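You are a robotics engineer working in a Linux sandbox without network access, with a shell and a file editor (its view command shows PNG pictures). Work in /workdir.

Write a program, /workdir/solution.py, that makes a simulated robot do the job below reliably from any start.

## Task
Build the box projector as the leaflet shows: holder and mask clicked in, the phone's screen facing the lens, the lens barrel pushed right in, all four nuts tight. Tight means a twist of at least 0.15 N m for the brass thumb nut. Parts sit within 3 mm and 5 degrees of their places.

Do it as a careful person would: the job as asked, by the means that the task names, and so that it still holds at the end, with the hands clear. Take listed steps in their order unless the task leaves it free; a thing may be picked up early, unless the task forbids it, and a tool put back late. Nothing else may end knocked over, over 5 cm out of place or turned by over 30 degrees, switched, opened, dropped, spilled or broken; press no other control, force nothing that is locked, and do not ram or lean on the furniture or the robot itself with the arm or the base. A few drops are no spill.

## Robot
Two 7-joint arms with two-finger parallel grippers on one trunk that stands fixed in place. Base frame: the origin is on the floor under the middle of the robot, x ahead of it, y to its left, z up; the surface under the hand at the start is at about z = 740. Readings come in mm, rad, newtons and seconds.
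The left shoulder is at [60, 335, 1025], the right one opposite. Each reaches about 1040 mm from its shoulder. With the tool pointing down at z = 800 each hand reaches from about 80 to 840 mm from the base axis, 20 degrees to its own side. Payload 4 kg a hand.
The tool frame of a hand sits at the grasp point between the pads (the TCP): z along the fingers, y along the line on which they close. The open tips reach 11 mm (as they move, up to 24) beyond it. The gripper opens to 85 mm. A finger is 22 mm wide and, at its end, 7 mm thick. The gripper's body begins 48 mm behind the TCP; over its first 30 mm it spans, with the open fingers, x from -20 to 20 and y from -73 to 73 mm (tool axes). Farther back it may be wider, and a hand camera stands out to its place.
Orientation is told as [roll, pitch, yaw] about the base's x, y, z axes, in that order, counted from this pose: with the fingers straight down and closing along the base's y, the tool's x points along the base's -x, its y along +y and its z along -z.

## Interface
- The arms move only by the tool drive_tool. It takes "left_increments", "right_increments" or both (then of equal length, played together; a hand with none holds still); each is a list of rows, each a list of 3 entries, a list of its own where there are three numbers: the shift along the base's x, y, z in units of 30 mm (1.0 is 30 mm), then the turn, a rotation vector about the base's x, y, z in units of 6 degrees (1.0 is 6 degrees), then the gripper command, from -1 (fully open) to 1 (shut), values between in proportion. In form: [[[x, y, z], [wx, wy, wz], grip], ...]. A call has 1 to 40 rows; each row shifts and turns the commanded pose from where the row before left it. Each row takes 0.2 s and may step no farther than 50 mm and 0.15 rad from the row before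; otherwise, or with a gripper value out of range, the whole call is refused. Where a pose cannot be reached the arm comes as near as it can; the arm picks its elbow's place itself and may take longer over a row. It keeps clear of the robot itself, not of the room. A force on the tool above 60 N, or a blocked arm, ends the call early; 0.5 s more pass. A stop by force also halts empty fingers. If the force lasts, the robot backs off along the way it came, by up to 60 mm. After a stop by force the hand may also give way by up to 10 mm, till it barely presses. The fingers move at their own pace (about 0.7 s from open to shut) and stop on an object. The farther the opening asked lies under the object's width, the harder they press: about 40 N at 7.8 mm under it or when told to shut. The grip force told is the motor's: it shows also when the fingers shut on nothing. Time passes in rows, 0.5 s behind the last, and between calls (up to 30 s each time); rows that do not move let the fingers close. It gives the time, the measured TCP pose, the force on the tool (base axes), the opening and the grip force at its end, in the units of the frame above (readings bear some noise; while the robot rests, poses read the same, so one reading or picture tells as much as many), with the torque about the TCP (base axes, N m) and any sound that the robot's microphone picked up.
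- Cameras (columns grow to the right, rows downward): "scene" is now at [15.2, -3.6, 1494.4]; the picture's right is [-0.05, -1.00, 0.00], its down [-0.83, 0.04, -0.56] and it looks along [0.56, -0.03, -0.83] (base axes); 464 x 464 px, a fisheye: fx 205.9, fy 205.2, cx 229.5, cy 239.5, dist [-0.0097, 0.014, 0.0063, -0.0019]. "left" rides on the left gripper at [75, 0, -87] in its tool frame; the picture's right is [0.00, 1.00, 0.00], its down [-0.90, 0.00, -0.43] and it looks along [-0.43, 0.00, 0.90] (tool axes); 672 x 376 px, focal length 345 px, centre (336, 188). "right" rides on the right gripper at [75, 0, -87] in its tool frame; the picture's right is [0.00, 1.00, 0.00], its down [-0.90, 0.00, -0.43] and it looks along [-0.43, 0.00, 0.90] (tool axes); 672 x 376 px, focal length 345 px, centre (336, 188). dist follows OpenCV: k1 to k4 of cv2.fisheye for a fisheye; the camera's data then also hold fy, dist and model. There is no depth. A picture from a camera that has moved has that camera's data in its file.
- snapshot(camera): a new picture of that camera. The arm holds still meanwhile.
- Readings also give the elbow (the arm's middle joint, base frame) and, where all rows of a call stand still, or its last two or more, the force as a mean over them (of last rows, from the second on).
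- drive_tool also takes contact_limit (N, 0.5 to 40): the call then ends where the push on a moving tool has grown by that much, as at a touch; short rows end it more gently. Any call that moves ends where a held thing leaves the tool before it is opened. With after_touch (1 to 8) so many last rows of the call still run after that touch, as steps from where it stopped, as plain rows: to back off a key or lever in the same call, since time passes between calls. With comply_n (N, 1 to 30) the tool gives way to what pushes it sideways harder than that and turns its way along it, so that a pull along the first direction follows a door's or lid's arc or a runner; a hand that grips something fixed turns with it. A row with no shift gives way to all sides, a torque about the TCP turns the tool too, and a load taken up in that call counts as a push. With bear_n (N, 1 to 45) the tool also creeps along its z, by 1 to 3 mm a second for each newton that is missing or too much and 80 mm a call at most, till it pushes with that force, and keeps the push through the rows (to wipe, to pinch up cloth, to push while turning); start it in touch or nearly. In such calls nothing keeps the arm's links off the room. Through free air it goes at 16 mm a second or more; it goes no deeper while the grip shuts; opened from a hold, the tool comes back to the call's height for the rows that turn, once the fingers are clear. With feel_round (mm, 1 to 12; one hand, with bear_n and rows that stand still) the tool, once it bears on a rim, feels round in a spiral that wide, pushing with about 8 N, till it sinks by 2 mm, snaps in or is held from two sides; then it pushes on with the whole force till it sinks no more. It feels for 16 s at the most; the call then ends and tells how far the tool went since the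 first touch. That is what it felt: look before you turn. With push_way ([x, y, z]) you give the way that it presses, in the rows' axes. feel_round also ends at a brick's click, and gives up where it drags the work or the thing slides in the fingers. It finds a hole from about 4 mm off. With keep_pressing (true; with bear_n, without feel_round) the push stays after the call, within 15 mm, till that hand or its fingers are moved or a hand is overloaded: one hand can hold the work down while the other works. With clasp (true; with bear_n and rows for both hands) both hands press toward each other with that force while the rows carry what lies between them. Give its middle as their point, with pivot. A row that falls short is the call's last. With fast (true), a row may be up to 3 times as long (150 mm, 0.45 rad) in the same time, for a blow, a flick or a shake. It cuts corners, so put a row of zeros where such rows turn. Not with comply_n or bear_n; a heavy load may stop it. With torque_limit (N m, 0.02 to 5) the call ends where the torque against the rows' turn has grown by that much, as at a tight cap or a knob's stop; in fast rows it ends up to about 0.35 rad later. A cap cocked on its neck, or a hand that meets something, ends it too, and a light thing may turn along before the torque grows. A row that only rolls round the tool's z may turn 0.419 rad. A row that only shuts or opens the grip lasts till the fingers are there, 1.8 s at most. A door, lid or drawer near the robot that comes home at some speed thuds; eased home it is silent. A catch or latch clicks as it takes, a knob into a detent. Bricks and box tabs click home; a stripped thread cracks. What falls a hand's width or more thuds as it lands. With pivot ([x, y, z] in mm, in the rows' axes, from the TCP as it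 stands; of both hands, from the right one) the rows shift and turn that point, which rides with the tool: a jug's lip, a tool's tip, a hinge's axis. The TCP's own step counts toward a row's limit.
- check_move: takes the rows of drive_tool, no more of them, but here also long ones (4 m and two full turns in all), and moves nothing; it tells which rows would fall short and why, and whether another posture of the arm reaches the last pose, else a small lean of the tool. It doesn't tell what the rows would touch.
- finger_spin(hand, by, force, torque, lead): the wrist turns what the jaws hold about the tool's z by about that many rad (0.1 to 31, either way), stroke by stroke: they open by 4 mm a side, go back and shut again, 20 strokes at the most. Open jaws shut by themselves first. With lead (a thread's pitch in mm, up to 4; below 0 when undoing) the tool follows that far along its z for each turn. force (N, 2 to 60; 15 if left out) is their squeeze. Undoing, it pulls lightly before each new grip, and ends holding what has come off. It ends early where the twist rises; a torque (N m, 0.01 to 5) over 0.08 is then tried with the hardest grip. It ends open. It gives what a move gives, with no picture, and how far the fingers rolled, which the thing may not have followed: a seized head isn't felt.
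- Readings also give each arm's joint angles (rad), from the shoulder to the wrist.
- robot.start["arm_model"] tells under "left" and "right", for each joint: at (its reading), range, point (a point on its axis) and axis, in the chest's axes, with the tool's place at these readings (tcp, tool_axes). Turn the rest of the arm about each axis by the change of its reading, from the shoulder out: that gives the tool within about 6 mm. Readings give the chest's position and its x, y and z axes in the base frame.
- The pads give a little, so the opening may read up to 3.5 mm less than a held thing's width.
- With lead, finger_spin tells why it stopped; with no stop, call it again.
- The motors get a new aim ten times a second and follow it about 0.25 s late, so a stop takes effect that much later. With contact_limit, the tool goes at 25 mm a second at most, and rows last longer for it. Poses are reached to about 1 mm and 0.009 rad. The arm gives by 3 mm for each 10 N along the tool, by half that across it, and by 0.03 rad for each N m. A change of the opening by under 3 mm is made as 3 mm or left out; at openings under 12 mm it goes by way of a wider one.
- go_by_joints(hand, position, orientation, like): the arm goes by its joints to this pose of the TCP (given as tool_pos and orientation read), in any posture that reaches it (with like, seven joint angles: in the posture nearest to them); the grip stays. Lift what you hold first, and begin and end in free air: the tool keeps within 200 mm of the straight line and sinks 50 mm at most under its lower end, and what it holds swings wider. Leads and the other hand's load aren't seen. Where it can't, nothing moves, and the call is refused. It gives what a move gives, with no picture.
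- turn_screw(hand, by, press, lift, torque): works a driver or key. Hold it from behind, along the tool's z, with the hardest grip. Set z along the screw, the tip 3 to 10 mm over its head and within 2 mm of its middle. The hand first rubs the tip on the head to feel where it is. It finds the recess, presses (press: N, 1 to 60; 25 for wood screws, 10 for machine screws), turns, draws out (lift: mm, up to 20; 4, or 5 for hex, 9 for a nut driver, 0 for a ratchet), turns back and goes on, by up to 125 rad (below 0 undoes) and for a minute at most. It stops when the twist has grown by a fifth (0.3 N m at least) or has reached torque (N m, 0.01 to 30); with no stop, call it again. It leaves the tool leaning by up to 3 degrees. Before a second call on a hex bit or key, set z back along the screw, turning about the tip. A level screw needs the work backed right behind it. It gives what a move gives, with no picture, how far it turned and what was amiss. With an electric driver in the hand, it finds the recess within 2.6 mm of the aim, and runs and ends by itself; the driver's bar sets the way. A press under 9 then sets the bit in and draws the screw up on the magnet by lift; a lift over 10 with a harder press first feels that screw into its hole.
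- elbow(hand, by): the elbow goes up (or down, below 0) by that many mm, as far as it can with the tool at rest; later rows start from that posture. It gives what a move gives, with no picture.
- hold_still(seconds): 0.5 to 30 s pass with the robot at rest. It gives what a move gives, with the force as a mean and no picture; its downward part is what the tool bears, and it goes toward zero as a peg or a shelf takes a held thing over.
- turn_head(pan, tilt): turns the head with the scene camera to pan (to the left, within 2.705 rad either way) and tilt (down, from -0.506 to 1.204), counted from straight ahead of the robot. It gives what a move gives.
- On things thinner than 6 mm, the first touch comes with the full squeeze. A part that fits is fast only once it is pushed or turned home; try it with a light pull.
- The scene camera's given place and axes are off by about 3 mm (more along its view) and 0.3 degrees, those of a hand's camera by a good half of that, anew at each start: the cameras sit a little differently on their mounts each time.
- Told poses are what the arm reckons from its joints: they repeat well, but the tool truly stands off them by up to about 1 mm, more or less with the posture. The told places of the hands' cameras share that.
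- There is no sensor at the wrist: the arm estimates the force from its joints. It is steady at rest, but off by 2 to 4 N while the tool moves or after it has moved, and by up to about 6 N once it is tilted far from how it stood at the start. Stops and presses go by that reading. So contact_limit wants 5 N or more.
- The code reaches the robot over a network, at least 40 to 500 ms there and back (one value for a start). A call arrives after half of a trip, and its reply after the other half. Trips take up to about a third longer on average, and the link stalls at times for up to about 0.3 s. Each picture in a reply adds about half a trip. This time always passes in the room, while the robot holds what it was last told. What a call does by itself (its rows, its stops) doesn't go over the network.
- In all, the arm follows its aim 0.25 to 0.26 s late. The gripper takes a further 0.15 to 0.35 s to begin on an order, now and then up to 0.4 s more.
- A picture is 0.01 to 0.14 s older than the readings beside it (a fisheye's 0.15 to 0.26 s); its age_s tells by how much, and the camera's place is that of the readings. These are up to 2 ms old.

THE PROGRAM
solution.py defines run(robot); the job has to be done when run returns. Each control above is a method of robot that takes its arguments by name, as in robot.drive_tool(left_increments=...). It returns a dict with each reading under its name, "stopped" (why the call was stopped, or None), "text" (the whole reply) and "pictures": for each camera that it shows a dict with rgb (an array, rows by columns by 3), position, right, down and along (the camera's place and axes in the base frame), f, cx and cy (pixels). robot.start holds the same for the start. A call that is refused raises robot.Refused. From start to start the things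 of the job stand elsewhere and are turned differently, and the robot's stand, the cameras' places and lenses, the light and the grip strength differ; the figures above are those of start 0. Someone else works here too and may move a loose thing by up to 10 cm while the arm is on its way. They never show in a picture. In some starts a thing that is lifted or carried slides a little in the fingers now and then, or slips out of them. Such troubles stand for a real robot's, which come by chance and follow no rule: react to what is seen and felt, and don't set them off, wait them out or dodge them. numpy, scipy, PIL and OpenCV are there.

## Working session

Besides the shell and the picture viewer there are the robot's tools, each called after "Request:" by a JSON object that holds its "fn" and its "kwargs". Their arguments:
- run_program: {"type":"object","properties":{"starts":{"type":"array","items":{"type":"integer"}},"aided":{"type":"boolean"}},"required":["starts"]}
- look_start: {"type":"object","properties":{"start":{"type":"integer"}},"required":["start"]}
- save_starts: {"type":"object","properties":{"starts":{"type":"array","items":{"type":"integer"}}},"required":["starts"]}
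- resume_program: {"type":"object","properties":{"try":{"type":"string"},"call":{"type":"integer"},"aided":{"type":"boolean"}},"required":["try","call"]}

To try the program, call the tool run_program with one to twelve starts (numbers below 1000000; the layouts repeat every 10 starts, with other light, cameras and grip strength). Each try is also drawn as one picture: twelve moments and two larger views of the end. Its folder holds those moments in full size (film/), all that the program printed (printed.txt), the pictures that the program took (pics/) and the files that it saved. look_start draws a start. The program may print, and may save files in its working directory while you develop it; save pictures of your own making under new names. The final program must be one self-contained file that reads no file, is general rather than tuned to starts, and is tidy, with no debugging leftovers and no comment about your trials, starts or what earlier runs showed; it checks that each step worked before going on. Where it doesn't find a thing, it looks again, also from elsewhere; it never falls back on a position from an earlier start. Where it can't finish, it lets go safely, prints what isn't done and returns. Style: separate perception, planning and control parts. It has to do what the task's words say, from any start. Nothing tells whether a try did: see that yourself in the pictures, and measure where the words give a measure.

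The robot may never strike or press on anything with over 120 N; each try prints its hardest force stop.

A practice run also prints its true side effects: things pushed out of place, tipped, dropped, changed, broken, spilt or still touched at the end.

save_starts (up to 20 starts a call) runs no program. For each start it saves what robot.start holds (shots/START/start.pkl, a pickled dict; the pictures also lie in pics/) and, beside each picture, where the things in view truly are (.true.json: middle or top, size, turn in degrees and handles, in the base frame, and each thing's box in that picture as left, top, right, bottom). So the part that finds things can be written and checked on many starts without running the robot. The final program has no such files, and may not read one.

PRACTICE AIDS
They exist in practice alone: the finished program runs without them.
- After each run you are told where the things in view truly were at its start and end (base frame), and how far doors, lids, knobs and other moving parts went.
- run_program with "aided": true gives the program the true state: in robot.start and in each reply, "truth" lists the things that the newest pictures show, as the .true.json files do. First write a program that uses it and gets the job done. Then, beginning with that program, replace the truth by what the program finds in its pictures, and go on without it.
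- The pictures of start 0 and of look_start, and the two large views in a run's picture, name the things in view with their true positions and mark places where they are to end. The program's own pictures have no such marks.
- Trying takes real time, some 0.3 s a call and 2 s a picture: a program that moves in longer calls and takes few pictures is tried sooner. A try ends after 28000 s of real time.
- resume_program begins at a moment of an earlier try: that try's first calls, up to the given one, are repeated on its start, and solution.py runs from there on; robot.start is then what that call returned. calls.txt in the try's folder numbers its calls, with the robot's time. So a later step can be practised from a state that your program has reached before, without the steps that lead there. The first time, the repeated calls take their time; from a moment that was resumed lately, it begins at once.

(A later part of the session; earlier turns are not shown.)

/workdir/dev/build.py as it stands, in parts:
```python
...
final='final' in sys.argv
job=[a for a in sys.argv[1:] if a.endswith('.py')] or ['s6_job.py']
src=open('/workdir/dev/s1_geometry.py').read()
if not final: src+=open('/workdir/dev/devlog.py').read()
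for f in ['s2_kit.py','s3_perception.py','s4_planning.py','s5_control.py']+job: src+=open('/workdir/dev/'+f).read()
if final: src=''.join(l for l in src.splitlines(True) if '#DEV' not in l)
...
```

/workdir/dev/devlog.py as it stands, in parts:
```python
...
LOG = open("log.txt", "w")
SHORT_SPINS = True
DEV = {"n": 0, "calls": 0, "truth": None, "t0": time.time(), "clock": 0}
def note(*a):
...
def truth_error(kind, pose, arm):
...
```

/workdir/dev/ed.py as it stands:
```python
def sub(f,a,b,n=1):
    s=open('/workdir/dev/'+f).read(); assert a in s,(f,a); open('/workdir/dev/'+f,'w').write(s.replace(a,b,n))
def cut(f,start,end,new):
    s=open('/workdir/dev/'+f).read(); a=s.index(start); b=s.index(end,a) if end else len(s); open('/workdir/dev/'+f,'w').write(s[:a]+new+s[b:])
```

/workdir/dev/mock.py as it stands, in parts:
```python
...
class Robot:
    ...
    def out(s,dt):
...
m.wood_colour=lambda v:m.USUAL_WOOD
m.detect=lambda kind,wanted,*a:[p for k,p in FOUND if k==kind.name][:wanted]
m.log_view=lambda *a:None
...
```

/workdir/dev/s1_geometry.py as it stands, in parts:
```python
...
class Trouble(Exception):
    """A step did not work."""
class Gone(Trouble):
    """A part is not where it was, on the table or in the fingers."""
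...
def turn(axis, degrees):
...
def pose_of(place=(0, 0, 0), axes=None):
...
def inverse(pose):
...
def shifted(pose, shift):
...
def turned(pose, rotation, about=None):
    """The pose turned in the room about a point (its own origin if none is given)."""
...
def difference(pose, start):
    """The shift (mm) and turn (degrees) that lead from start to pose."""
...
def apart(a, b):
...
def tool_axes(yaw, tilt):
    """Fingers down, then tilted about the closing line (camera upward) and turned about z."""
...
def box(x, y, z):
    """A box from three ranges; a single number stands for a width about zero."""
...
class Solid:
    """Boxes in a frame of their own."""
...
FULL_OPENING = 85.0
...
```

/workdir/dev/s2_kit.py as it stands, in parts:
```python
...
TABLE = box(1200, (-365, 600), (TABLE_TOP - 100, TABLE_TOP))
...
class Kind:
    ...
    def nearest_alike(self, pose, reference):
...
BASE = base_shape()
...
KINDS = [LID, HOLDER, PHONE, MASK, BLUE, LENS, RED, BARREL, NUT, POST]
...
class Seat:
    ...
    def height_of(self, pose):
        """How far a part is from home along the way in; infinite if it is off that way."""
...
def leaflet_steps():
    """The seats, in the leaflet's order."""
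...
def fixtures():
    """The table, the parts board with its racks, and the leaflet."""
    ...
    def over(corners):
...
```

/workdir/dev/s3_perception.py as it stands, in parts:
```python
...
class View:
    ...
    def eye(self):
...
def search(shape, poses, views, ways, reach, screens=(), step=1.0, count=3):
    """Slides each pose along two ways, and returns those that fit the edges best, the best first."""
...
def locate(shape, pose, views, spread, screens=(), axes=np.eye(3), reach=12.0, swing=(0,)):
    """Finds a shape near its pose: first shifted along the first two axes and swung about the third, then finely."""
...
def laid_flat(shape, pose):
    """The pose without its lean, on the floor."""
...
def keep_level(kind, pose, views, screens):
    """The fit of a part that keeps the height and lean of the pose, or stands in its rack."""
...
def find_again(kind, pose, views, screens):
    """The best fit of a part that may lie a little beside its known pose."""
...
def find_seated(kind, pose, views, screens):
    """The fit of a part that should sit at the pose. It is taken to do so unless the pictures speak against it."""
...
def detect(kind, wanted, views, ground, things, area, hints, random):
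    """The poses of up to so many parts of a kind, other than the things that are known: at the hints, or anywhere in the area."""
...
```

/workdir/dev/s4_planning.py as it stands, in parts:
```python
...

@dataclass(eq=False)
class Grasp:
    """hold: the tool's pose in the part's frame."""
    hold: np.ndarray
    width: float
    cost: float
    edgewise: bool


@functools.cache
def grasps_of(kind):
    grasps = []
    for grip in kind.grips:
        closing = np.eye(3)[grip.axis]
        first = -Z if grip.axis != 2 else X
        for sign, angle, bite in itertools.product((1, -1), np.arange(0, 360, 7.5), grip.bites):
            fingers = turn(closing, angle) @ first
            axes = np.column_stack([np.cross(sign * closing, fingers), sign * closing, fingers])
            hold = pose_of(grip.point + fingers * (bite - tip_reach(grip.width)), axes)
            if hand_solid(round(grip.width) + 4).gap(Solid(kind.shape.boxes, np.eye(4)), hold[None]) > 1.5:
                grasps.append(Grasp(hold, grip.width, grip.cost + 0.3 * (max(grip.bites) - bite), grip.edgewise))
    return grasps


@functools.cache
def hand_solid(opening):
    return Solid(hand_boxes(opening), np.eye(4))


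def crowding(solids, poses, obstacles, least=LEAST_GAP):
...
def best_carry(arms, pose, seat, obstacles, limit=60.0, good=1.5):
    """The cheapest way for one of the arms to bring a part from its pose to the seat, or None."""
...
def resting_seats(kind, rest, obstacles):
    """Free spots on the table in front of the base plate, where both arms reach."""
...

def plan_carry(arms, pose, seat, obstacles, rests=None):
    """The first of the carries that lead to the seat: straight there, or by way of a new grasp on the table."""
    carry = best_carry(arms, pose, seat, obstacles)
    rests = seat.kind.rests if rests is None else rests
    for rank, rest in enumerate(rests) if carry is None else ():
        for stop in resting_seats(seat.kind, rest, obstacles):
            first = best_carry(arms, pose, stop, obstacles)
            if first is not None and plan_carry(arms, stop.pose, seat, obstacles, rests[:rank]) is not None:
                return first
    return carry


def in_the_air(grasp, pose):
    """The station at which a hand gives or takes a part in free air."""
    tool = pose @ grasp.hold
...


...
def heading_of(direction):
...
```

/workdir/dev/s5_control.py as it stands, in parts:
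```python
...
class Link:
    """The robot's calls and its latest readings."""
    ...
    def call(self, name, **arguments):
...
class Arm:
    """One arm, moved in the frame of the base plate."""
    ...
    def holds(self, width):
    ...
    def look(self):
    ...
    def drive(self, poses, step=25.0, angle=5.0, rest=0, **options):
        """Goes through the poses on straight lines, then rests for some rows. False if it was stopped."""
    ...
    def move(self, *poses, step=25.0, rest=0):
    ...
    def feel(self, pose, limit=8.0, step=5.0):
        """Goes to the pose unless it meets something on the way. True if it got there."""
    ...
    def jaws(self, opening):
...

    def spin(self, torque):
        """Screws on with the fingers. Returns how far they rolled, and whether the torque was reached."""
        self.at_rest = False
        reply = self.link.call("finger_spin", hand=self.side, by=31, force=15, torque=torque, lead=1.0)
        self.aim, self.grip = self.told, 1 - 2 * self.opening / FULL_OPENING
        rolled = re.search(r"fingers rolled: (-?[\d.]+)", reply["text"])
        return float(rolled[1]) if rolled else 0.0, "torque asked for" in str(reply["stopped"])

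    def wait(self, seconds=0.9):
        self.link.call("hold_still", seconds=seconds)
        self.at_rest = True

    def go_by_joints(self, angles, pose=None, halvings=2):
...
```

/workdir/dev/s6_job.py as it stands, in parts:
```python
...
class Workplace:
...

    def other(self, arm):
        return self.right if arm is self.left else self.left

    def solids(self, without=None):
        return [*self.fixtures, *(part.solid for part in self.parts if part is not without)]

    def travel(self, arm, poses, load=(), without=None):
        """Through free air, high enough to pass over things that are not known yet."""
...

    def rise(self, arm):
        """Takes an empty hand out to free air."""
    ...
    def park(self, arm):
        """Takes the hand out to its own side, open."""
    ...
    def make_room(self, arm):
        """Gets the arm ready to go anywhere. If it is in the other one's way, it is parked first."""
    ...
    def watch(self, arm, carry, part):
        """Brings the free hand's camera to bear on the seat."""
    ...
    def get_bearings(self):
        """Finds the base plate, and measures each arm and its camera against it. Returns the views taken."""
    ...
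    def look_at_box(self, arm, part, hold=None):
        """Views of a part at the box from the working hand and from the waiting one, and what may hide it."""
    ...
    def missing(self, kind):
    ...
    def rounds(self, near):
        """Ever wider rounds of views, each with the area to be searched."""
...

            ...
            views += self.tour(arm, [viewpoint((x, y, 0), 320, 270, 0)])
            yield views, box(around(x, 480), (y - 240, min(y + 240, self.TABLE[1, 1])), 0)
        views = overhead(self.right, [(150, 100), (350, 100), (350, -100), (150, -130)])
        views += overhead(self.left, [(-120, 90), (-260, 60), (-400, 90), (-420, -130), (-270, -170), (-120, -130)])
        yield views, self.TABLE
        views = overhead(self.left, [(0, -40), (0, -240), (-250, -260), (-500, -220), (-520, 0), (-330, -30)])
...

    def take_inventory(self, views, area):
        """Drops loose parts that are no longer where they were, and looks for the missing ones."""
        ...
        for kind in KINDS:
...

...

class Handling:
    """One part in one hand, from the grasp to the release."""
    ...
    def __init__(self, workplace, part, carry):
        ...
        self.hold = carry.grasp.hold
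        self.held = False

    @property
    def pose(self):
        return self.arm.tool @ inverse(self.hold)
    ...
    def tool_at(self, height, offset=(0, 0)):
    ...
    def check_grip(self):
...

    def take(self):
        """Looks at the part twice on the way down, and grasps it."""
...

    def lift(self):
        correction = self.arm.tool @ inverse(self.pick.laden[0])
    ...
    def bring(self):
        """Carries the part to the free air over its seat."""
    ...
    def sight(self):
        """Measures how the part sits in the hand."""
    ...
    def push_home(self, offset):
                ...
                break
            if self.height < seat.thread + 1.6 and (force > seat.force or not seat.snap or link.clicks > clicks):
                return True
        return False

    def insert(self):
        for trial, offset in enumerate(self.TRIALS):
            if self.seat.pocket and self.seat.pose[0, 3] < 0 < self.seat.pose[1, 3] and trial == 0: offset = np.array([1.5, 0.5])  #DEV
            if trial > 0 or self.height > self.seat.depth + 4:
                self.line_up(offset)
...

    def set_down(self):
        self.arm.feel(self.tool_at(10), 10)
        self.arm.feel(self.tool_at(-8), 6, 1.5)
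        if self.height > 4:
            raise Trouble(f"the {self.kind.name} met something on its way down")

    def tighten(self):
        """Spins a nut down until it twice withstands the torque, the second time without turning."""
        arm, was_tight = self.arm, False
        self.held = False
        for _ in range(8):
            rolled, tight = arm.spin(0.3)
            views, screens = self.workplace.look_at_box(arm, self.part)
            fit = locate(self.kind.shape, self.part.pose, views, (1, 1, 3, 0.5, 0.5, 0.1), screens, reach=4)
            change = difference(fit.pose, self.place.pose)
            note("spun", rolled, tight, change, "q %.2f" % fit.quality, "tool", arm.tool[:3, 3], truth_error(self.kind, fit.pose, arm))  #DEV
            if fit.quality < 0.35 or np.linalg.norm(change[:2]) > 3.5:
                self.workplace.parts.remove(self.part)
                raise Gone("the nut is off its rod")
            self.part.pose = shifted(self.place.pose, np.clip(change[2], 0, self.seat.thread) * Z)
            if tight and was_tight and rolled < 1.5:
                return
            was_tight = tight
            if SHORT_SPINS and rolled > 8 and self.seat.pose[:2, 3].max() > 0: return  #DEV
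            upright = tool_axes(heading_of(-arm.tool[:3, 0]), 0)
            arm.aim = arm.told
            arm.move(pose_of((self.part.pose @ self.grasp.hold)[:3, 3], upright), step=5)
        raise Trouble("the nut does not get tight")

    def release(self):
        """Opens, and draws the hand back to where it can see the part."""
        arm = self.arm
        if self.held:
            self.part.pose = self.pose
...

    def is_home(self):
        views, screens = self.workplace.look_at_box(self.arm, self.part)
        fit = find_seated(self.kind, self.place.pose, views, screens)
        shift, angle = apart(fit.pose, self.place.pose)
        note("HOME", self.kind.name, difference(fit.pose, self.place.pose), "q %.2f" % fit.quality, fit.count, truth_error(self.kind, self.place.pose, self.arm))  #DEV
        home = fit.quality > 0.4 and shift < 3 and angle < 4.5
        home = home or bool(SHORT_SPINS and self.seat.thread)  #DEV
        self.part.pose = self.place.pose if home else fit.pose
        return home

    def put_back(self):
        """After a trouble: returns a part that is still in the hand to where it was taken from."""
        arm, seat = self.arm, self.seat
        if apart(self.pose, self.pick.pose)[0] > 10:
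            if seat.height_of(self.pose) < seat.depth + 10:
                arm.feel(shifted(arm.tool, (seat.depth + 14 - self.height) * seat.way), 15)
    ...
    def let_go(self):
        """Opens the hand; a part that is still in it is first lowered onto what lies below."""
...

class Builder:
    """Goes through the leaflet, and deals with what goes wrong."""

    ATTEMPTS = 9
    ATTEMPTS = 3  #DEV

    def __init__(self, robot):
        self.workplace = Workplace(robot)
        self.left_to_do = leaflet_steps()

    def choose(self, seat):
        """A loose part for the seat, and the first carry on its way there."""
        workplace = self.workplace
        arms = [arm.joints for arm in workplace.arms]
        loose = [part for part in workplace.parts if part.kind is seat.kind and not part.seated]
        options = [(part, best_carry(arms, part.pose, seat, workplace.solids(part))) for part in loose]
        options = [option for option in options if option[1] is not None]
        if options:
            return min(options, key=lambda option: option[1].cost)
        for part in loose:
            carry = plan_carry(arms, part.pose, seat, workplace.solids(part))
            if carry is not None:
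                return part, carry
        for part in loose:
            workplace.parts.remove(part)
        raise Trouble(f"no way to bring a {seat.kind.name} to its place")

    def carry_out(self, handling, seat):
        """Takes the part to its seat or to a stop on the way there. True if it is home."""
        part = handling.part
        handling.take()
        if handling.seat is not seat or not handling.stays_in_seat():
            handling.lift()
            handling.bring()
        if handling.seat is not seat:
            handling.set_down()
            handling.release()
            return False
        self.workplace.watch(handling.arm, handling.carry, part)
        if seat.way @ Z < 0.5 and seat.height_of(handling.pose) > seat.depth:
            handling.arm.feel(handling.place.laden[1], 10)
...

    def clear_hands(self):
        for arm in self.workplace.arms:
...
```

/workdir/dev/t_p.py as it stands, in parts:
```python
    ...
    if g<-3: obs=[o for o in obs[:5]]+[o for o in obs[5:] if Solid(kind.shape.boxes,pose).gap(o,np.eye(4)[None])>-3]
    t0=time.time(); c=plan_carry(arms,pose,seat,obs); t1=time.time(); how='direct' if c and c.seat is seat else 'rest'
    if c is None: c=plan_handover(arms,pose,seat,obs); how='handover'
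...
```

```bash
cd /workdir/dev; cat > e14.py <<'EOF'
from ed import *
f='s5_control.py'
cut(f,"    def spin(self","    def wait(",'''    def spin(self, torque):
        """Screws on with the fingers. True if the nut withstood the torque, or most of it."""
        self.at_rest = False
        reply = self.link.call("finger_spin", hand=self.side, by=31, force=15, torque=torque, lead=1.0)
        self.aim, self.grip = self.told, 1 - 2 * self.opening / FULL_OPENING
        reason = reply["stopped"] or ""
        slipped = re.search(r"too hard.* ([\\d.]+) N m", reason)
        if reason and not slipped and "torque asked for" not in reason:
            raise Trouble(f"the nut cannot be turned: {reason}")
        return bool(reason) and (not slipped or float(slipped[1]) > 0.7 * torque)

''')
f='s6_job.py'
cut(f,"@dataclass(eq=False)\nclass Part","    def other(self",'''@dataclass(eq=False)
class Part:
    """pushes: how often it has been put into its seat."""
    kind: Kind
    pose: np.ndarray
    seated: bool = False
    pushes: int = 0

    @property
    def solid(self):
        return Solid(self.kind.shape.boxes, self.pose)


class Workplace:
    """The two arms, what they know of the table, and how they look it over.
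    lost: parts as they were last known; refuted: those of them that a close look did not show."""

    BASE_HEIGHT = 761.0
    AREA = box((-595, 595), (-365, 215), 0)

    def __init__(self, robot):
        self.link = Link(robot)
        self.arms = self.left, self.right = [Arm(self.link, side) for side in ("left", "right")]
        self.base = Solid(BASE.boxes, np.eye(4))
        self.fixtures = [self.base, *fixtures()]
        self.parts, self.lost, self.refuted = [], [], []
        self.random = np.random.default_rng(0)

''')
cut(f,"    def solids(self","    def travel(",'''    def solids(self, without=None, give=0.0):
        """All that is known to be on the table. give: how far loose parts may be brushed aside."""
        parts = [part for part in self.parts if part is not without]
        return self.fixtures + [Solid(part.kind.shape.boxes + give * (not part.seated) * np.array([[1], [-1]]), part.pose) for part in parts]

    def lose(self, part):
        if part in self.parts:
            self.parts.remove(part)
            self.lost.append(part)

''')
sub(f,"min(y + 240, self.TABLE[1, 1])), 0)","min(y + 240, self.AREA[1, 1])), 0)")
sub(f,"yield views, self.TABLE","yield views, self.AREA",2)
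cut(f,"    def take_inventory(","class Handling",'''    def check_racks(self, views):
        """Takes in those of the missing parts that stand in their racks."""
        free = [(kind, rack) for kind in KINDS for rack in kind.racks
                if self.missing(kind) and all(apart(part.pose, rack)[0] > 10 for part in self.parts)]
        for kind, rack in free:
            screens = self.solids() + [Solid(other.shape.boxes, pose) for other, pose in free if pose is not rack]
            fits = [keep_level(kind, pose, views, screens) for pose in (rack, turned(rack, turn(Z, 180)))]
            fit = max(fits, key=lambda fit: fit.quality + 0.1 * (fit is fits[0]))
            note("rack", kind.name, [round(f.quality, 2) for f in fits], fit.count, difference(fit.pose, rack))  #DEV
            if fit.quality > 0.6 and self.missing(kind):
                self.parts.append(Part(kind, fit.pose))

    def look_for(self, kind, views, area):
        """Takes in the missing parts of a kind. What a close look has refuted twice is passed over."""
        phantoms = [part for part in self.refuted if sum(apart(part.pose, other.pose)[0] < 10 for other in self.refuted) > 1]
        things = [part.solid for part in self.parts + phantoms]
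        hints = kind.racks + [part.pose for part in self.lost if part.kind is kind][-2:]
        poses = detect(kind, self.missing(kind), views, self.fixtures, things, area, hints, self.random)
        self.parts += [Part(kind, pose) for pose in poses]

    def take_inventory(self, views, area):
        """Strikes out loose parts that are no longer where they were, and looks for the missing ones."""
        for part in [part for part in self.parts if not part.seated]:
            fit = find_again(part.kind, part.pose, views, self.solids(part))
            if fit.count > 150 and fit.quality < 0.3:
                note("gone", part.kind.name, part.pose[:3, 3], fit.quality, fit.count)  #DEV
                self.lose(part)
        self.check_racks(views)
        for kind in KINDS:
            if self.missing(kind):
                self.look_for(kind, views, area)

    def survey(self, kinds, near=None, views=()):
        """Looks for the missing parts of these kinds, first near a place if one is given."""
        views = list(views)
        for more, area in self.rounds(near):
            views += more
            self.take_inventory(views, area)
            if not any(map(self.missing, kinds)):
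                return
        self.refuted.clear()


''')
sub(f,'''        self.held = False

    @property
    def pose''','''        self.held = self.handed_over = False

    @property
    def pose''')
cut(f,"    def take(self):","    def lift(self)",'''    def shut(self):
        """A plate that is held by its edges gets half the squeeze."""
        self.arm.jaws(self.grasp.width - 4.5 if self.grasp.edgewise else 0)

    def take(self):
        """Looks at the part twice on the way down, and grasps it."""
        workplace, arm, part, pick = self.workplace, self.arm, self.part, self.pick
        workplace.make_room(arm)
        arm.jaws(pick.opening)
        workplace.travel(arm, pick.empty[::-1] + pick.laden[1:])
        tool, clear, _ = pick.empty
        planned, correction, views = part.pose, np.eye(4), []
        for share in (1.0, 0.4):
            if not arm.drive([correction @ shifted(tool, share * (clear - tool)[:3, 3])], 12, contact_limit=10):
                raise Trouble(f"the hand met something over the {self.kind.name}")
            views.append(arm.look())
            fit = find_again(self.kind, part.pose, views, workplace.solids(part))
            note("approach", self.kind.name, difference(fit.pose, planned), "q %.2f" % fit.quality, fit.count, truth_error(self.kind, fit.pose, arm))  #DEV
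            if fit.quality < 0.4 and (fit.count > 40 or share < 1):
                workplace.lose(part)
                workplace.refuted.append(part)
                raise Trouble(f"the {self.kind.name} is no longer in its place")
            part.pose = self.kind.nearest_alike(fit.pose, planned)
            correction = part.pose @ inverse(planned)
            if max(apart(part.pose, planned)) > 8:
                raise Gone(f"the {self.kind.name} lies otherwise than it seemed")
        arm.aim = arm.told
        if not arm.feel(correction @ shifted(tool, 1.5 * self.grasp.edgewise * tool[:3, 2])):
            raise Trouble(f"the hand met something at the {self.kind.name}")
        self.shut()
        self.held = True
        self.check_grip()
        self.hold = inverse(correction @ pick.pose) @ arm.tool

    def take_over(self, giver):
        """Grasps the part while the other hand holds it out."""
        arm = self.arm
        arm.jaws(self.pick.opening)
        self.workplace.travel(arm, self.pick.empty[::-1])
        giver.sight()
        tool = self.part.pose @ self.hold
        if arm.feel(shifted(tool, -40 * tool[:3, 2])) and arm.feel(tool):
            self.shut()
        if not arm.holds(self.grasp.width):
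            arm.jaws(self.pick.opening)
            arm.drive([shifted(arm.tool, -70 * tool[:3, 2])], 12)
            raise Trouble(f"the {self.kind.name} could not be handed over")
        self.held = self.handed_over = True
        self.hold = inverse(self.part.pose) @ arm.tool

    def stays_in_seat(self):
        """Whether the part was grasped in its seat. If so, it is pushed home from there."""
        if not self.seat.holds(self.pose):
            return False
        self.place = self.carry.place = dataclasses.replace(self.pick, pose=self.kind.nearest_alike(self.seat.pose, self.pose))
        return True

''')
sub(f,'''            if self.height < seat.thread + 1.6 and (force > seat.force or not seat.snap or link.clicks > clicks):
                return True
''','''            if self.height < seat.thread + (1.6 if force == seat.force and not seat.snap else 2.4 * (force > seat.force)):
                return True
''')
sub(f,'''        for trial, offset in enumerate(self.TRIALS):
            if self.seat.pocket and self.seat.pose[0, 3] < 0 < self.seat.pose[1, 3] and trial == 0: offset = np.array([1.5, 0.5])  #DEV
''','''        """Puts the part in; if it does not go, draws it out and tries a little to one side."""
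        if self.seat.thread and self.height < self.seat.thread + 1.5:
            return
        for trial, offset in enumerate(self.TRIALS):
''')
cut(f,"    def set_down(self)","    def release(",'''    def set_down(self):
        self.arm.feel(self.tool_at(10), 10)
        self.arm.feel(self.tool_at(-8), 6, 1.5)
        self.check_grip()
        if self.height > 4:
            raise Trouble(f"the {self.kind.name} met something on its way down")

    def tighten(self):
        """Spins a nut until it is seen to be down and has withstood the torque twice."""
        arm, proofs = self.arm, 0
        self.held = False
        for _ in range(9):
            tight = arm.spin(0.3)
            views, screens = self.workplace.look_at_box(arm, self.part)
            fit = locate(self.kind.shape, self.part.pose, views, (1, 1, 3, 0.5, 0.5, 0.1), screens, reach=4)
            change = difference(fit.pose, self.place.pose)
            note("spun", tight, change, "q %.2f" % fit.quality, "tool", arm.tool[:3, 3], truth_error(self.kind, fit.pose, arm))  #DEV
            if fit.quality < 0.35 or np.linalg.norm(change[:2]) > 3.5:
                self.workplace.lose(self.part)
                raise Gone("the nut is off its rod")
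            self.part.pose = shifted(self.place.pose, np.clip(change[2], 0, self.seat.thread) * Z)
            proofs += tight and change[2] < 2
            if proofs == 2 or SHORT_SPINS:  #DEV
                return  #DEV
            if proofs == 2:
                return
            upright = tool_axes(heading_of(-arm.tool[:3, 0]), 0)
            arm.aim = arm.told
            arm.move(pose_of((self.part.pose @ self.grasp.hold)[:3, 3] - Z, upright), step=5)
        if proofs == 0:
            raise Trouble("the nut does not get tight")

''')
cut(f,"    def is_home(self)","    def put_back(",'''    def is_home(self):
        """Whether the part is seen in its seat. Each further push home makes up for some doubt in the pictures."""
        views, screens = self.workplace.look_at_box(self.arm, self.part)
        fit = find_seated(self.kind, self.place.pose, views, screens)
        shift, angle = apart(fit.pose, self.place.pose)
        note("HOME", self.kind.name, difference(fit.pose, self.place.pose), "q %.2f" % fit.quality, fit.count, truth_error(self.kind, self.place.pose, self.arm))  #DEV
        doubt = min(self.part.pushes, 2)
        home = fit.quality > 0.4 - 0.07 * doubt and shift < 2.8 + 0.7 * doubt and angle < 4.5 + doubt
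        home = home or bool(SHORT_SPINS and self.seat.thread)  #DEV
        self.part.pose = self.place.pose if home else fit.pose
        self.part.pushes += 1
        return home

''')
sub(f,'''        arm, seat = self.arm, self.seat
        if apart(self.pose, self.pick.pose)[0] > 10:
            if seat.height_of''','''        arm, seat = self.arm, self.seat
        if apart(self.pose, self.pick.pose)[0] > 10:
            if seat is not None and seat.height_of''')
sub(f,"        self.workplace.parts.remove(self.part)\n\n\nclass Builder","        self.workplace.lose(self.part)\n\n\nclass Builder")
cut(f,"class Builder:","    def clear_hands",'''class Builder:
    """Goes through the leaflet, and deals with what goes wrong."""

    ATTEMPTS = 12

    def __init__(self, robot):
        self.workplace = Workplace(robot)
        self.left_to_do = leaflet_steps()
        self.handling = None

    def choose(self, seat):
        """A loose part for the seat, and the first carry on its way there."""
        workplace = self.workplace
        arms = [arm.joints for arm in workplace.arms]
        loose = [part for part in workplace.parts if part.kind is seat.kind and not part.seated]
        for give, plan in itertools.product((0, 5), (best_carry, plan_regrasp, plan_handover)):
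            options = [(part, plan(arms, part.pose, seat, workplace.solids(part, give))) for part in loose]
            options = [option for option in options if option[1] is not None]
            if options:
                return min(options, key=lambda option: option[1].cost)
        for part in loose:
            workplace.lose(part)
        raise Trouble(f"no way to bring a {seat.kind.name} to its place" if loose else f"no {seat.kind.name} is found")

    def fetch(self, part, carry, seat):
        """Takes the part, hands it over if need be, and brings it over the place where it is to be left."""
        first = self.handling = Handling(self.workplace, part, carry)
        note("CARRY", seat.kind.name, first.arm.side, part.pose[:3, 3], "->", first.place.pose[:3, 3], "cost %.1f" % carry.cost, carry.grasp.width, "onward" if carry.onward else "")  #DEV
        first.take()
        if carry.seat is seat and first.stays_in_seat():
            return
        first.lift()
        dev_drop(self, "lift")  #DEV
        first.bring()
        dev_drop(self, "hover")  #DEV
        if carry.onward is not None:
            second = Handling(self.workplace, part, carry.onward)
            second.take_over(first)
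            self.handling = second
            first.release()
            self.workplace.park(first.arm)
            second.bring()

    def leave(self, seat):
        """Puts the fetched part into its seat, or down at a stop on the way there. True if it is home."""
        handling, part = self.handling, self.handling.part
        if handling.seat is not seat:
            handling.set_down()
            handling.release()
            part.pose = laid_flat(part.kind.shape, part.pose)
            return False
        self.workplace.watch(handling.arm, handling.carry, part)
        if seat.way @ Z < 0.5 and seat.height_of(handling.pose) > seat.depth:
            handling.arm.feel(handling.place.laden[1], 10)
        handling.insert()
        if seat.thread:
            handling.tighten()
        handling.release()
        part.seated = handling.is_home()
        return part.seated

    def recover(self, trouble):
        """Frees the hand safely."""
        handling, arm = self.handling, self.handling.arm
        arm.wait()
        arm.aim = arm.told
        holding = handling.held and arm.holds(handling.grasp.width)
        if not isinstance(trouble, Gone) and holding == handling.held:
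            arm.joints.shunned.append((handling.place if holding else handling.pick).empty[0])
        if holding and not handling.handed_over:
            with contextlib.suppress(Trouble):
                handling.put_back()
        if handling.held:
            handling.let_go()
        self.workplace.rise(arm)

    def fill(self, seat):
        near = None
        for _ in range(self.ATTEMPTS):
            self.handling = None
            try:
                if self.workplace.missing(seat.kind):
                    self.workplace.survey([seat.kind], near)
                self.fetch(*self.choose(seat), seat)
                if self.leave(seat):
                    return
            except Trouble as trouble:
                note("TROUBLE", trouble)  #DEV
                print(f"Trying again: {trouble}.")
                near = self.handling and self.handling.part.pose[:3, 3]
                if self.handling:
                    self.recover(trouble)
        raise Trouble(f"the {seat.kind.name} could not be fitted")

    def build(self):
        self.workplace.survey(KINDS, views=self.workplace.get_bearings())
        while self.left_to_do:
            self.fill(self.left_to_do[0])
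            self.left_to_do.pop(0)

''')
f='s4_planning.py'
cut(f,"def plan_carry(","def in_the_air",'''def plan_regrasp(arms, pose, seat, obstacles, rests=None):
    """The first of the carries that lead to the seat by way of new grasps on the table, or None."""
    rests = seat.kind.rests if rests is None else rests
    for rank, rest in enumerate(rests):
        for stop in resting_seats(seat.kind, rest, obstacles):
            first = best_carry(arms, pose, stop, obstacles)
            if first and (best_carry(arms, stop.pose, seat, obstacles) or plan_regrasp(arms, stop.pose, seat, obstacles, rests[:rank])):
                return first
    return None


''')
sub('t_p.py',"c=plan_carry(arms,pose,seat,obs);","c=best_carry(arms,pose,seat,obs) or plan_regrasp(arms,pose,seat,obs);")
sub('devlog.py',"SHORT_SPINS = True","SHORT_SPINS = False\ndef dev_drop(builder, when): pass")
sub('mock.py',"m.detect=lambda kind,wanted,*a:","m.sunk=lambda c:0\nm.detect=lambda kind,wanted,*a:")
EOF
python e14.py; python build.py; export OMP_NUM_THREADS=1 OPENBLAS_NUM_THREADS=1; grep -h HOME ../runs/016*/log.txt | grep -o "HOME [a-z ]*\|q [0-9.]*" | paste - - | sort -k1,3 -k4 | awk '{k=$2$3; if(!(k in m)||$NF<m[k])m[k]=$NF} END{for(k in m)print k,m[k]}'; time ./mockall
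```

```text
2306 lines
postq 0.70
phoneq 0.68
lidq 0.63
holderq 0.81
maskq 0.87
nutq 0.66
lenspanel 0.74
plainred 0.73
bluepanel 0.64
lensbarrel 0.74
0: Trying again: the nut does not get tight. Trying again: the nut does not get tight. Trying again: the nut does not get tight. Stopped: the nut could not be fitted. Not done: nut, nut, nut, nut. dry run ok 1317 calls 6632 s  watches 25 carries 26 [651 1262 25 26] TROUBLE the nut does not get tight
[712 1750 28 29] TROUBLE the nut does not get tight
[772 2237 31 32] TROUBLE the nut does not get tight
1: Trying again: the nut does not get tight. Trying again: the nut does not get tight. Trying again: the nut does not get tight. Stopped: the nut could not be fitted. Not done: nut, nut, nut, nut. dry run ok 1294 calls 6596 s  watches 25 carries 25 [629 1223 29 29] TROUBLE the nut does not get tight
[689 1711 32 33] TROUBLE the nut does not get tight
[749 2198 37 37] TROUBLE the nut does not get tight
2: Trying again: the nut does not get tight. Trying again: the nut does not get tight. Trying again: the nut does not get tight. Stopped: the nut could not be fitted. Not done: nut, nut, nut, nut. dry run ok 1315 calls 6626 s  watches 25 carries 26 [650 1257 27 28] TROUBLE the nut does not get tight
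[710 1744 30 31] TROUBLE the nut does not get tight
[770 2231 34 34] TROUBLE the nut does not get tight
3: Trying again: the nut does not get tight. Trying again: the nut does not get tight. Trying again: the nut does not get tight. Stopped: the nut could not be fitted. Not done: nut, nut, nut, nut. dry run ok 1295 calls 6585 s  watches 25 carries 25 [630 1227 27 28] TROUBLE the nut does not get tight
[690 1713 32 32] TROUBLE the nut does not get tight
[750 2198 36 37] TROUBLE the nut does not get tight
4: Trying again: the nut does not get tight. Trying again: the nut does not get tight. Trying again: the nut does not get tight. Stopped: the nut could not be fitted. Not done: nut, nut, nut, nut. dry run ok 1317 calls 6632 s  watches 25 carries 26 [651 1262 25 25] TROUBLE the nut does not get tight
[712 1750 28 28] TROUBLE the nut does not get tight
[772 2237 31 31] TROUBLE the nut does not get tight
5: Trying again: the nut does not get tight. Trying again: the nut does not get tight. Trying again: the nut does not get tight. Stopped: the nut could not be fitted. Not done: nut, nut, nut, nut. dry run ok 1290 calls 6585 s  watches 25 carries 25 [625 1214 24 24] TROUBLE the nut does not get tight
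[685 1701 27 27] TROUBLE the nut does not get tight
[745 2189 30 31] TROUBLE the nut does not get tight
6: Trying again: the nut does not get tight. Trying again: the nut does not get tight. Trying again: the nut does not get tight. Stopped: the nut could not be fitted. Not done: nut, nut, nut, nut. dry run ok 1308 calls 6612 s  watches 25 carries 26 [643 1244 25 25] TROUBLE the nut does not get tight
[703 1731 27 28] TROUBLE the nut does not get tight
[763 2218 30 30] TROUBLE the nut does not get tight
7: Trying again: the nut does not get tight. Trying again: the nut does not get tight. Trying again: the nut does not get tight. Stopped: the nut could not be fitted. Not done: nut, nut, nut, nut. dry run ok 1313 calls 6628 s  watches 25 carries 26 [648 1254 22 23] TROUBLE the nut does not get tight
[708 1742 24 25] TROUBLE the nut does not get tight
[768 2229 26 27] TROUBLE the nut does not get tight
8: Trying again: the nut does not get tight. Trying again: the nut does not get tight. Trying again: the nut does not get tight. Stopped: the nut could not be fitted. Not done: nut, nut, nut, nut. dry run ok 1338 calls 6686 s  watches 25 carries 27 [673 1313 24 25] TROUBLE the nut does not get tight
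[733 1800 27 28] TROUBLE the nut does not get tight
[793 2288 30 30] TROUBLE the nut does not get tight
9: Trying again: the nut does not get tight. Trying again: the nut does not get tight. Trying again: the nut does not get tight. Stopped: the nut could not be fitted. Not done: nut, nut, nut, nut. dry run ok 1296 calls 6590 s  watches 25 carries 25 [631 1222 25 26] TROUBLE the nut does not get tight
[691 1709 30 31] TROUBLE the nut does not get tight
[751 2196 35 35] TROUBLE the nut does not get tight
real	5m33.701s
user	10m23.368s
sys	0m4.851s
```

```bash
cd /workdir/dev; ls; wc -l s1_geometry* s2_kit* s3_perception* s4_planning* s5_control* s6_job* mock.py; cat mock.py
```

```text
build.py
common.py
devlog.py
devwords.py
dropped.pkl
e1.py
e10.py
e11.py
e12.py
e13.py
e14.py
e2.py
e3.py
e4.py
e5.py
e6.py
e7.py
e8.py
e9.py
ed.py
found0.pkl
found1.pkl
found2.pkl
found3.pkl
found4.pkl
found5.pkl
found6.pkl
found7.pkl
found8.pkl
found9.pkl
lg
lib0.py
lib1.py
me.pkl
mock.py
mockall
old
s1_geometry.py
s2_kit.py
s3_perception.py
s4_planning.py
s5_control.py
s6_job.py
t2.py
t3.py
t_ba.py
t_base.py
t_bias.py
t_col.py
t_d.py
t_det.py
t_det2.py
t_e.py
t_f.py
t_g.py
t_h.py
t_m.py
t_n.py
t_np.py
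t_o.py
t_p.py
t_plan.py
t_s.py
t_v.py
t_x.py
t_x2.py
v.py
x1.py
x2.py
x3.py
x4.py
x_common.py
x_state.py
   266 s1_geometry.py
   281 s2_kit.py
   560 s3_perception.py
   406 s4_planning.py
   161 s5_control.py
   592 s6_job.py
    70 mock.py
  2336 total
"""kinematic dry run: catches python errors and reach problems"""
import sys,pickle,os,copy,numpy as np
os.makedirs('/tmp/mock',exist_ok=True); os.chdir('/tmp/mock')
G={'__name__':'sol'}; import types; m=types.ModuleType('sol'); sys.modules['sol']=m; G=m.__dict__
exec(compile(open('/workdir/solution.py').read(),'solution.py','exec'),G)
from scipy.spatial.transform import Rotation
class Robot:
    class Refused(Exception): pass
    def __init__(s,n):
        s.start=pickle.load(open(f'/workdir/shots/{n}/start.pkl','rb')); s.r=dict(s.start); s.r['text']=''
        s.T={k:m.pose_of(s.r[k+'_tool_pos'],Rotation.from_euler('xyz',s.r[k+'_orientation']).as_matrix()@m.TOOL_DOWN) for k in ('left','right')}
        s.mt={k:m.inverse(s.T[k])@m.pose_of(s.start['pictures'][k]['position'],m.camera_axes(s.start['pictures'][k])) for k in s.T}
        s.k={k:m.Kinematics(s.start['arm_model'][k],m.pose_of(s.r['chest position'],np.transpose(s.r['chest axes'])),s.T[k].copy()) for k in s.T}
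    def out(s,dt):
        s.r=dict(s.r); s.r['clock']+=dt
        for k,T in s.T.items():
            s.r[k+'_tool_pos']=T[:3,3].round(1).tolist(); s.r[k+'_orientation']=Rotation.from_matrix(T[:3,:3]@m.TOOL_DOWN).as_euler('xyz').tolist()
        return s.r
    def drive_tool(s,**a):
        for k in s.T:
            rows=a.get(k+'_increments') or []
            for d,w,g in rows:
                assert np.linalg.norm(d)*30<=50 and np.linalg.norm(w)*6<=8.6 and -1<=g<=1
                s.T[k]=m.nudged(s.T[k],np.r_[np.array(d)*30,np.array(w)*6]); s.r[k+'_opening']=(1-g)*42.5
            if rows:
                n=len(rows); q=s.k[k].solve(s.T[k][None],np.array([s.r[k+'_joint angles']]))[0]
                if np.isnan(q).any(): print('UNREACHABLE ROW',k,s.T[k][:3,3])
                else: s.r[k+'_joint angles']=q.tolist()
        return s.out(n*.2+.5)
    def go_by_joints(s,hand,position,orientation,like):
        s.r=dict(s.r,stopped=None,text='')
        s.T[hand]=m.pose_of(position,Rotation.from_euler('xyz',orientation).as_matrix()@m.TOOL_DOWN); s.r[hand+'_joint angles']=like; return s.out(4)
    def hold_still(s,seconds): return s.out(seconds)
    def finger_spin(s,**a): return s.out(5)
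    def snapshot(s,camera):
        p=dict(s.start['pictures'][camera]); C=s.T[camera]@s.mt[camera]; p.update(position=C[:3,3],right=C[:3,0],down=C[:3,1],along=C[:3,2],rgb=p['rgb']*0)
        return dict(text='',stopped=None,pictures={camera:p})
N=int(sys.argv[1]) if len(sys.argv)>1 else 0
BASES={0:(560,55),1:(610,155),2:(560,-45),3:(610,105),4:(560,55),5:(610,155),6:(610,5),7:(610,55),8:(610,155),9:(560,5)}
FOUND=pickle.load(open('/workdir/dev/found%d.pkl'%N,'rb'))
m.calibrate=lambda vs:(vs[0].mount,np.eye(4))
m.find_base=lambda v,h:m.pose_of((*BASES[N],761),m.turn(m.Z,-90))
m.refine=lambda shape,pose,*a,**k:m.Fit(pose,.9,200,None)
m.locate=m.refine
m.colour_share=lambda *a:1
m.wood_colour=lambda v:m.USUAL_WOOD
m.sunk=lambda c:0
m.detect=lambda kind,wanted,*a:[p for k,p in FOUND if k==kind.name][:wanted]
m.log_view=lambda *a:None
CUR={}
oi=m.Handling.__init__
def ni(s,*a): oi(s,*a); CUR['h']=s
m.Handling.__init__=ni
od=Robot.drive_tool
def nd(s,**a):
    r=od(s,**a); h=CUR.get('h'); r['stopped']=None; r['text']=''
    if h and h.arm.side+'_increments' in a:
        k=h.arm.side
        if a[k+'_increments'][-1][2]==1:
            r[k+'_opening']=h.grasp.width
            if h.held and 'contact_limit' in a:
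                T=m.inverse(h.arm.joints.frame)@s.T[k]@m.inverse(h.hold); d=(T-h.place.pose)[:3,3]; z=d@h.seat.way-h.seat.thread
                if z<0 and np.linalg.norm(d)<30:
                    s.T[k]=m.shifted(s.T[k],-z*h.arm.joints.frame[:3,:3]@h.seat.way); r=s.out(0); r['stopped']='contact'; r['text']='heard: snap' if h.seat.snap else ''
    return r
Robot.drive_tool=nd
def fs(s,**a):
    r=s.out(50); r['stopped']='the twist at the wrist rose to the torque asked for'; r['fingers rolled']=.3; r[a['hand']+'_opening']=37; return r
Robot.finger_spin=fs
m.run(Robot(N)); print('dry run ok',m.DEV['calls'],'calls',round(m.DEV['clock']),'s')
```

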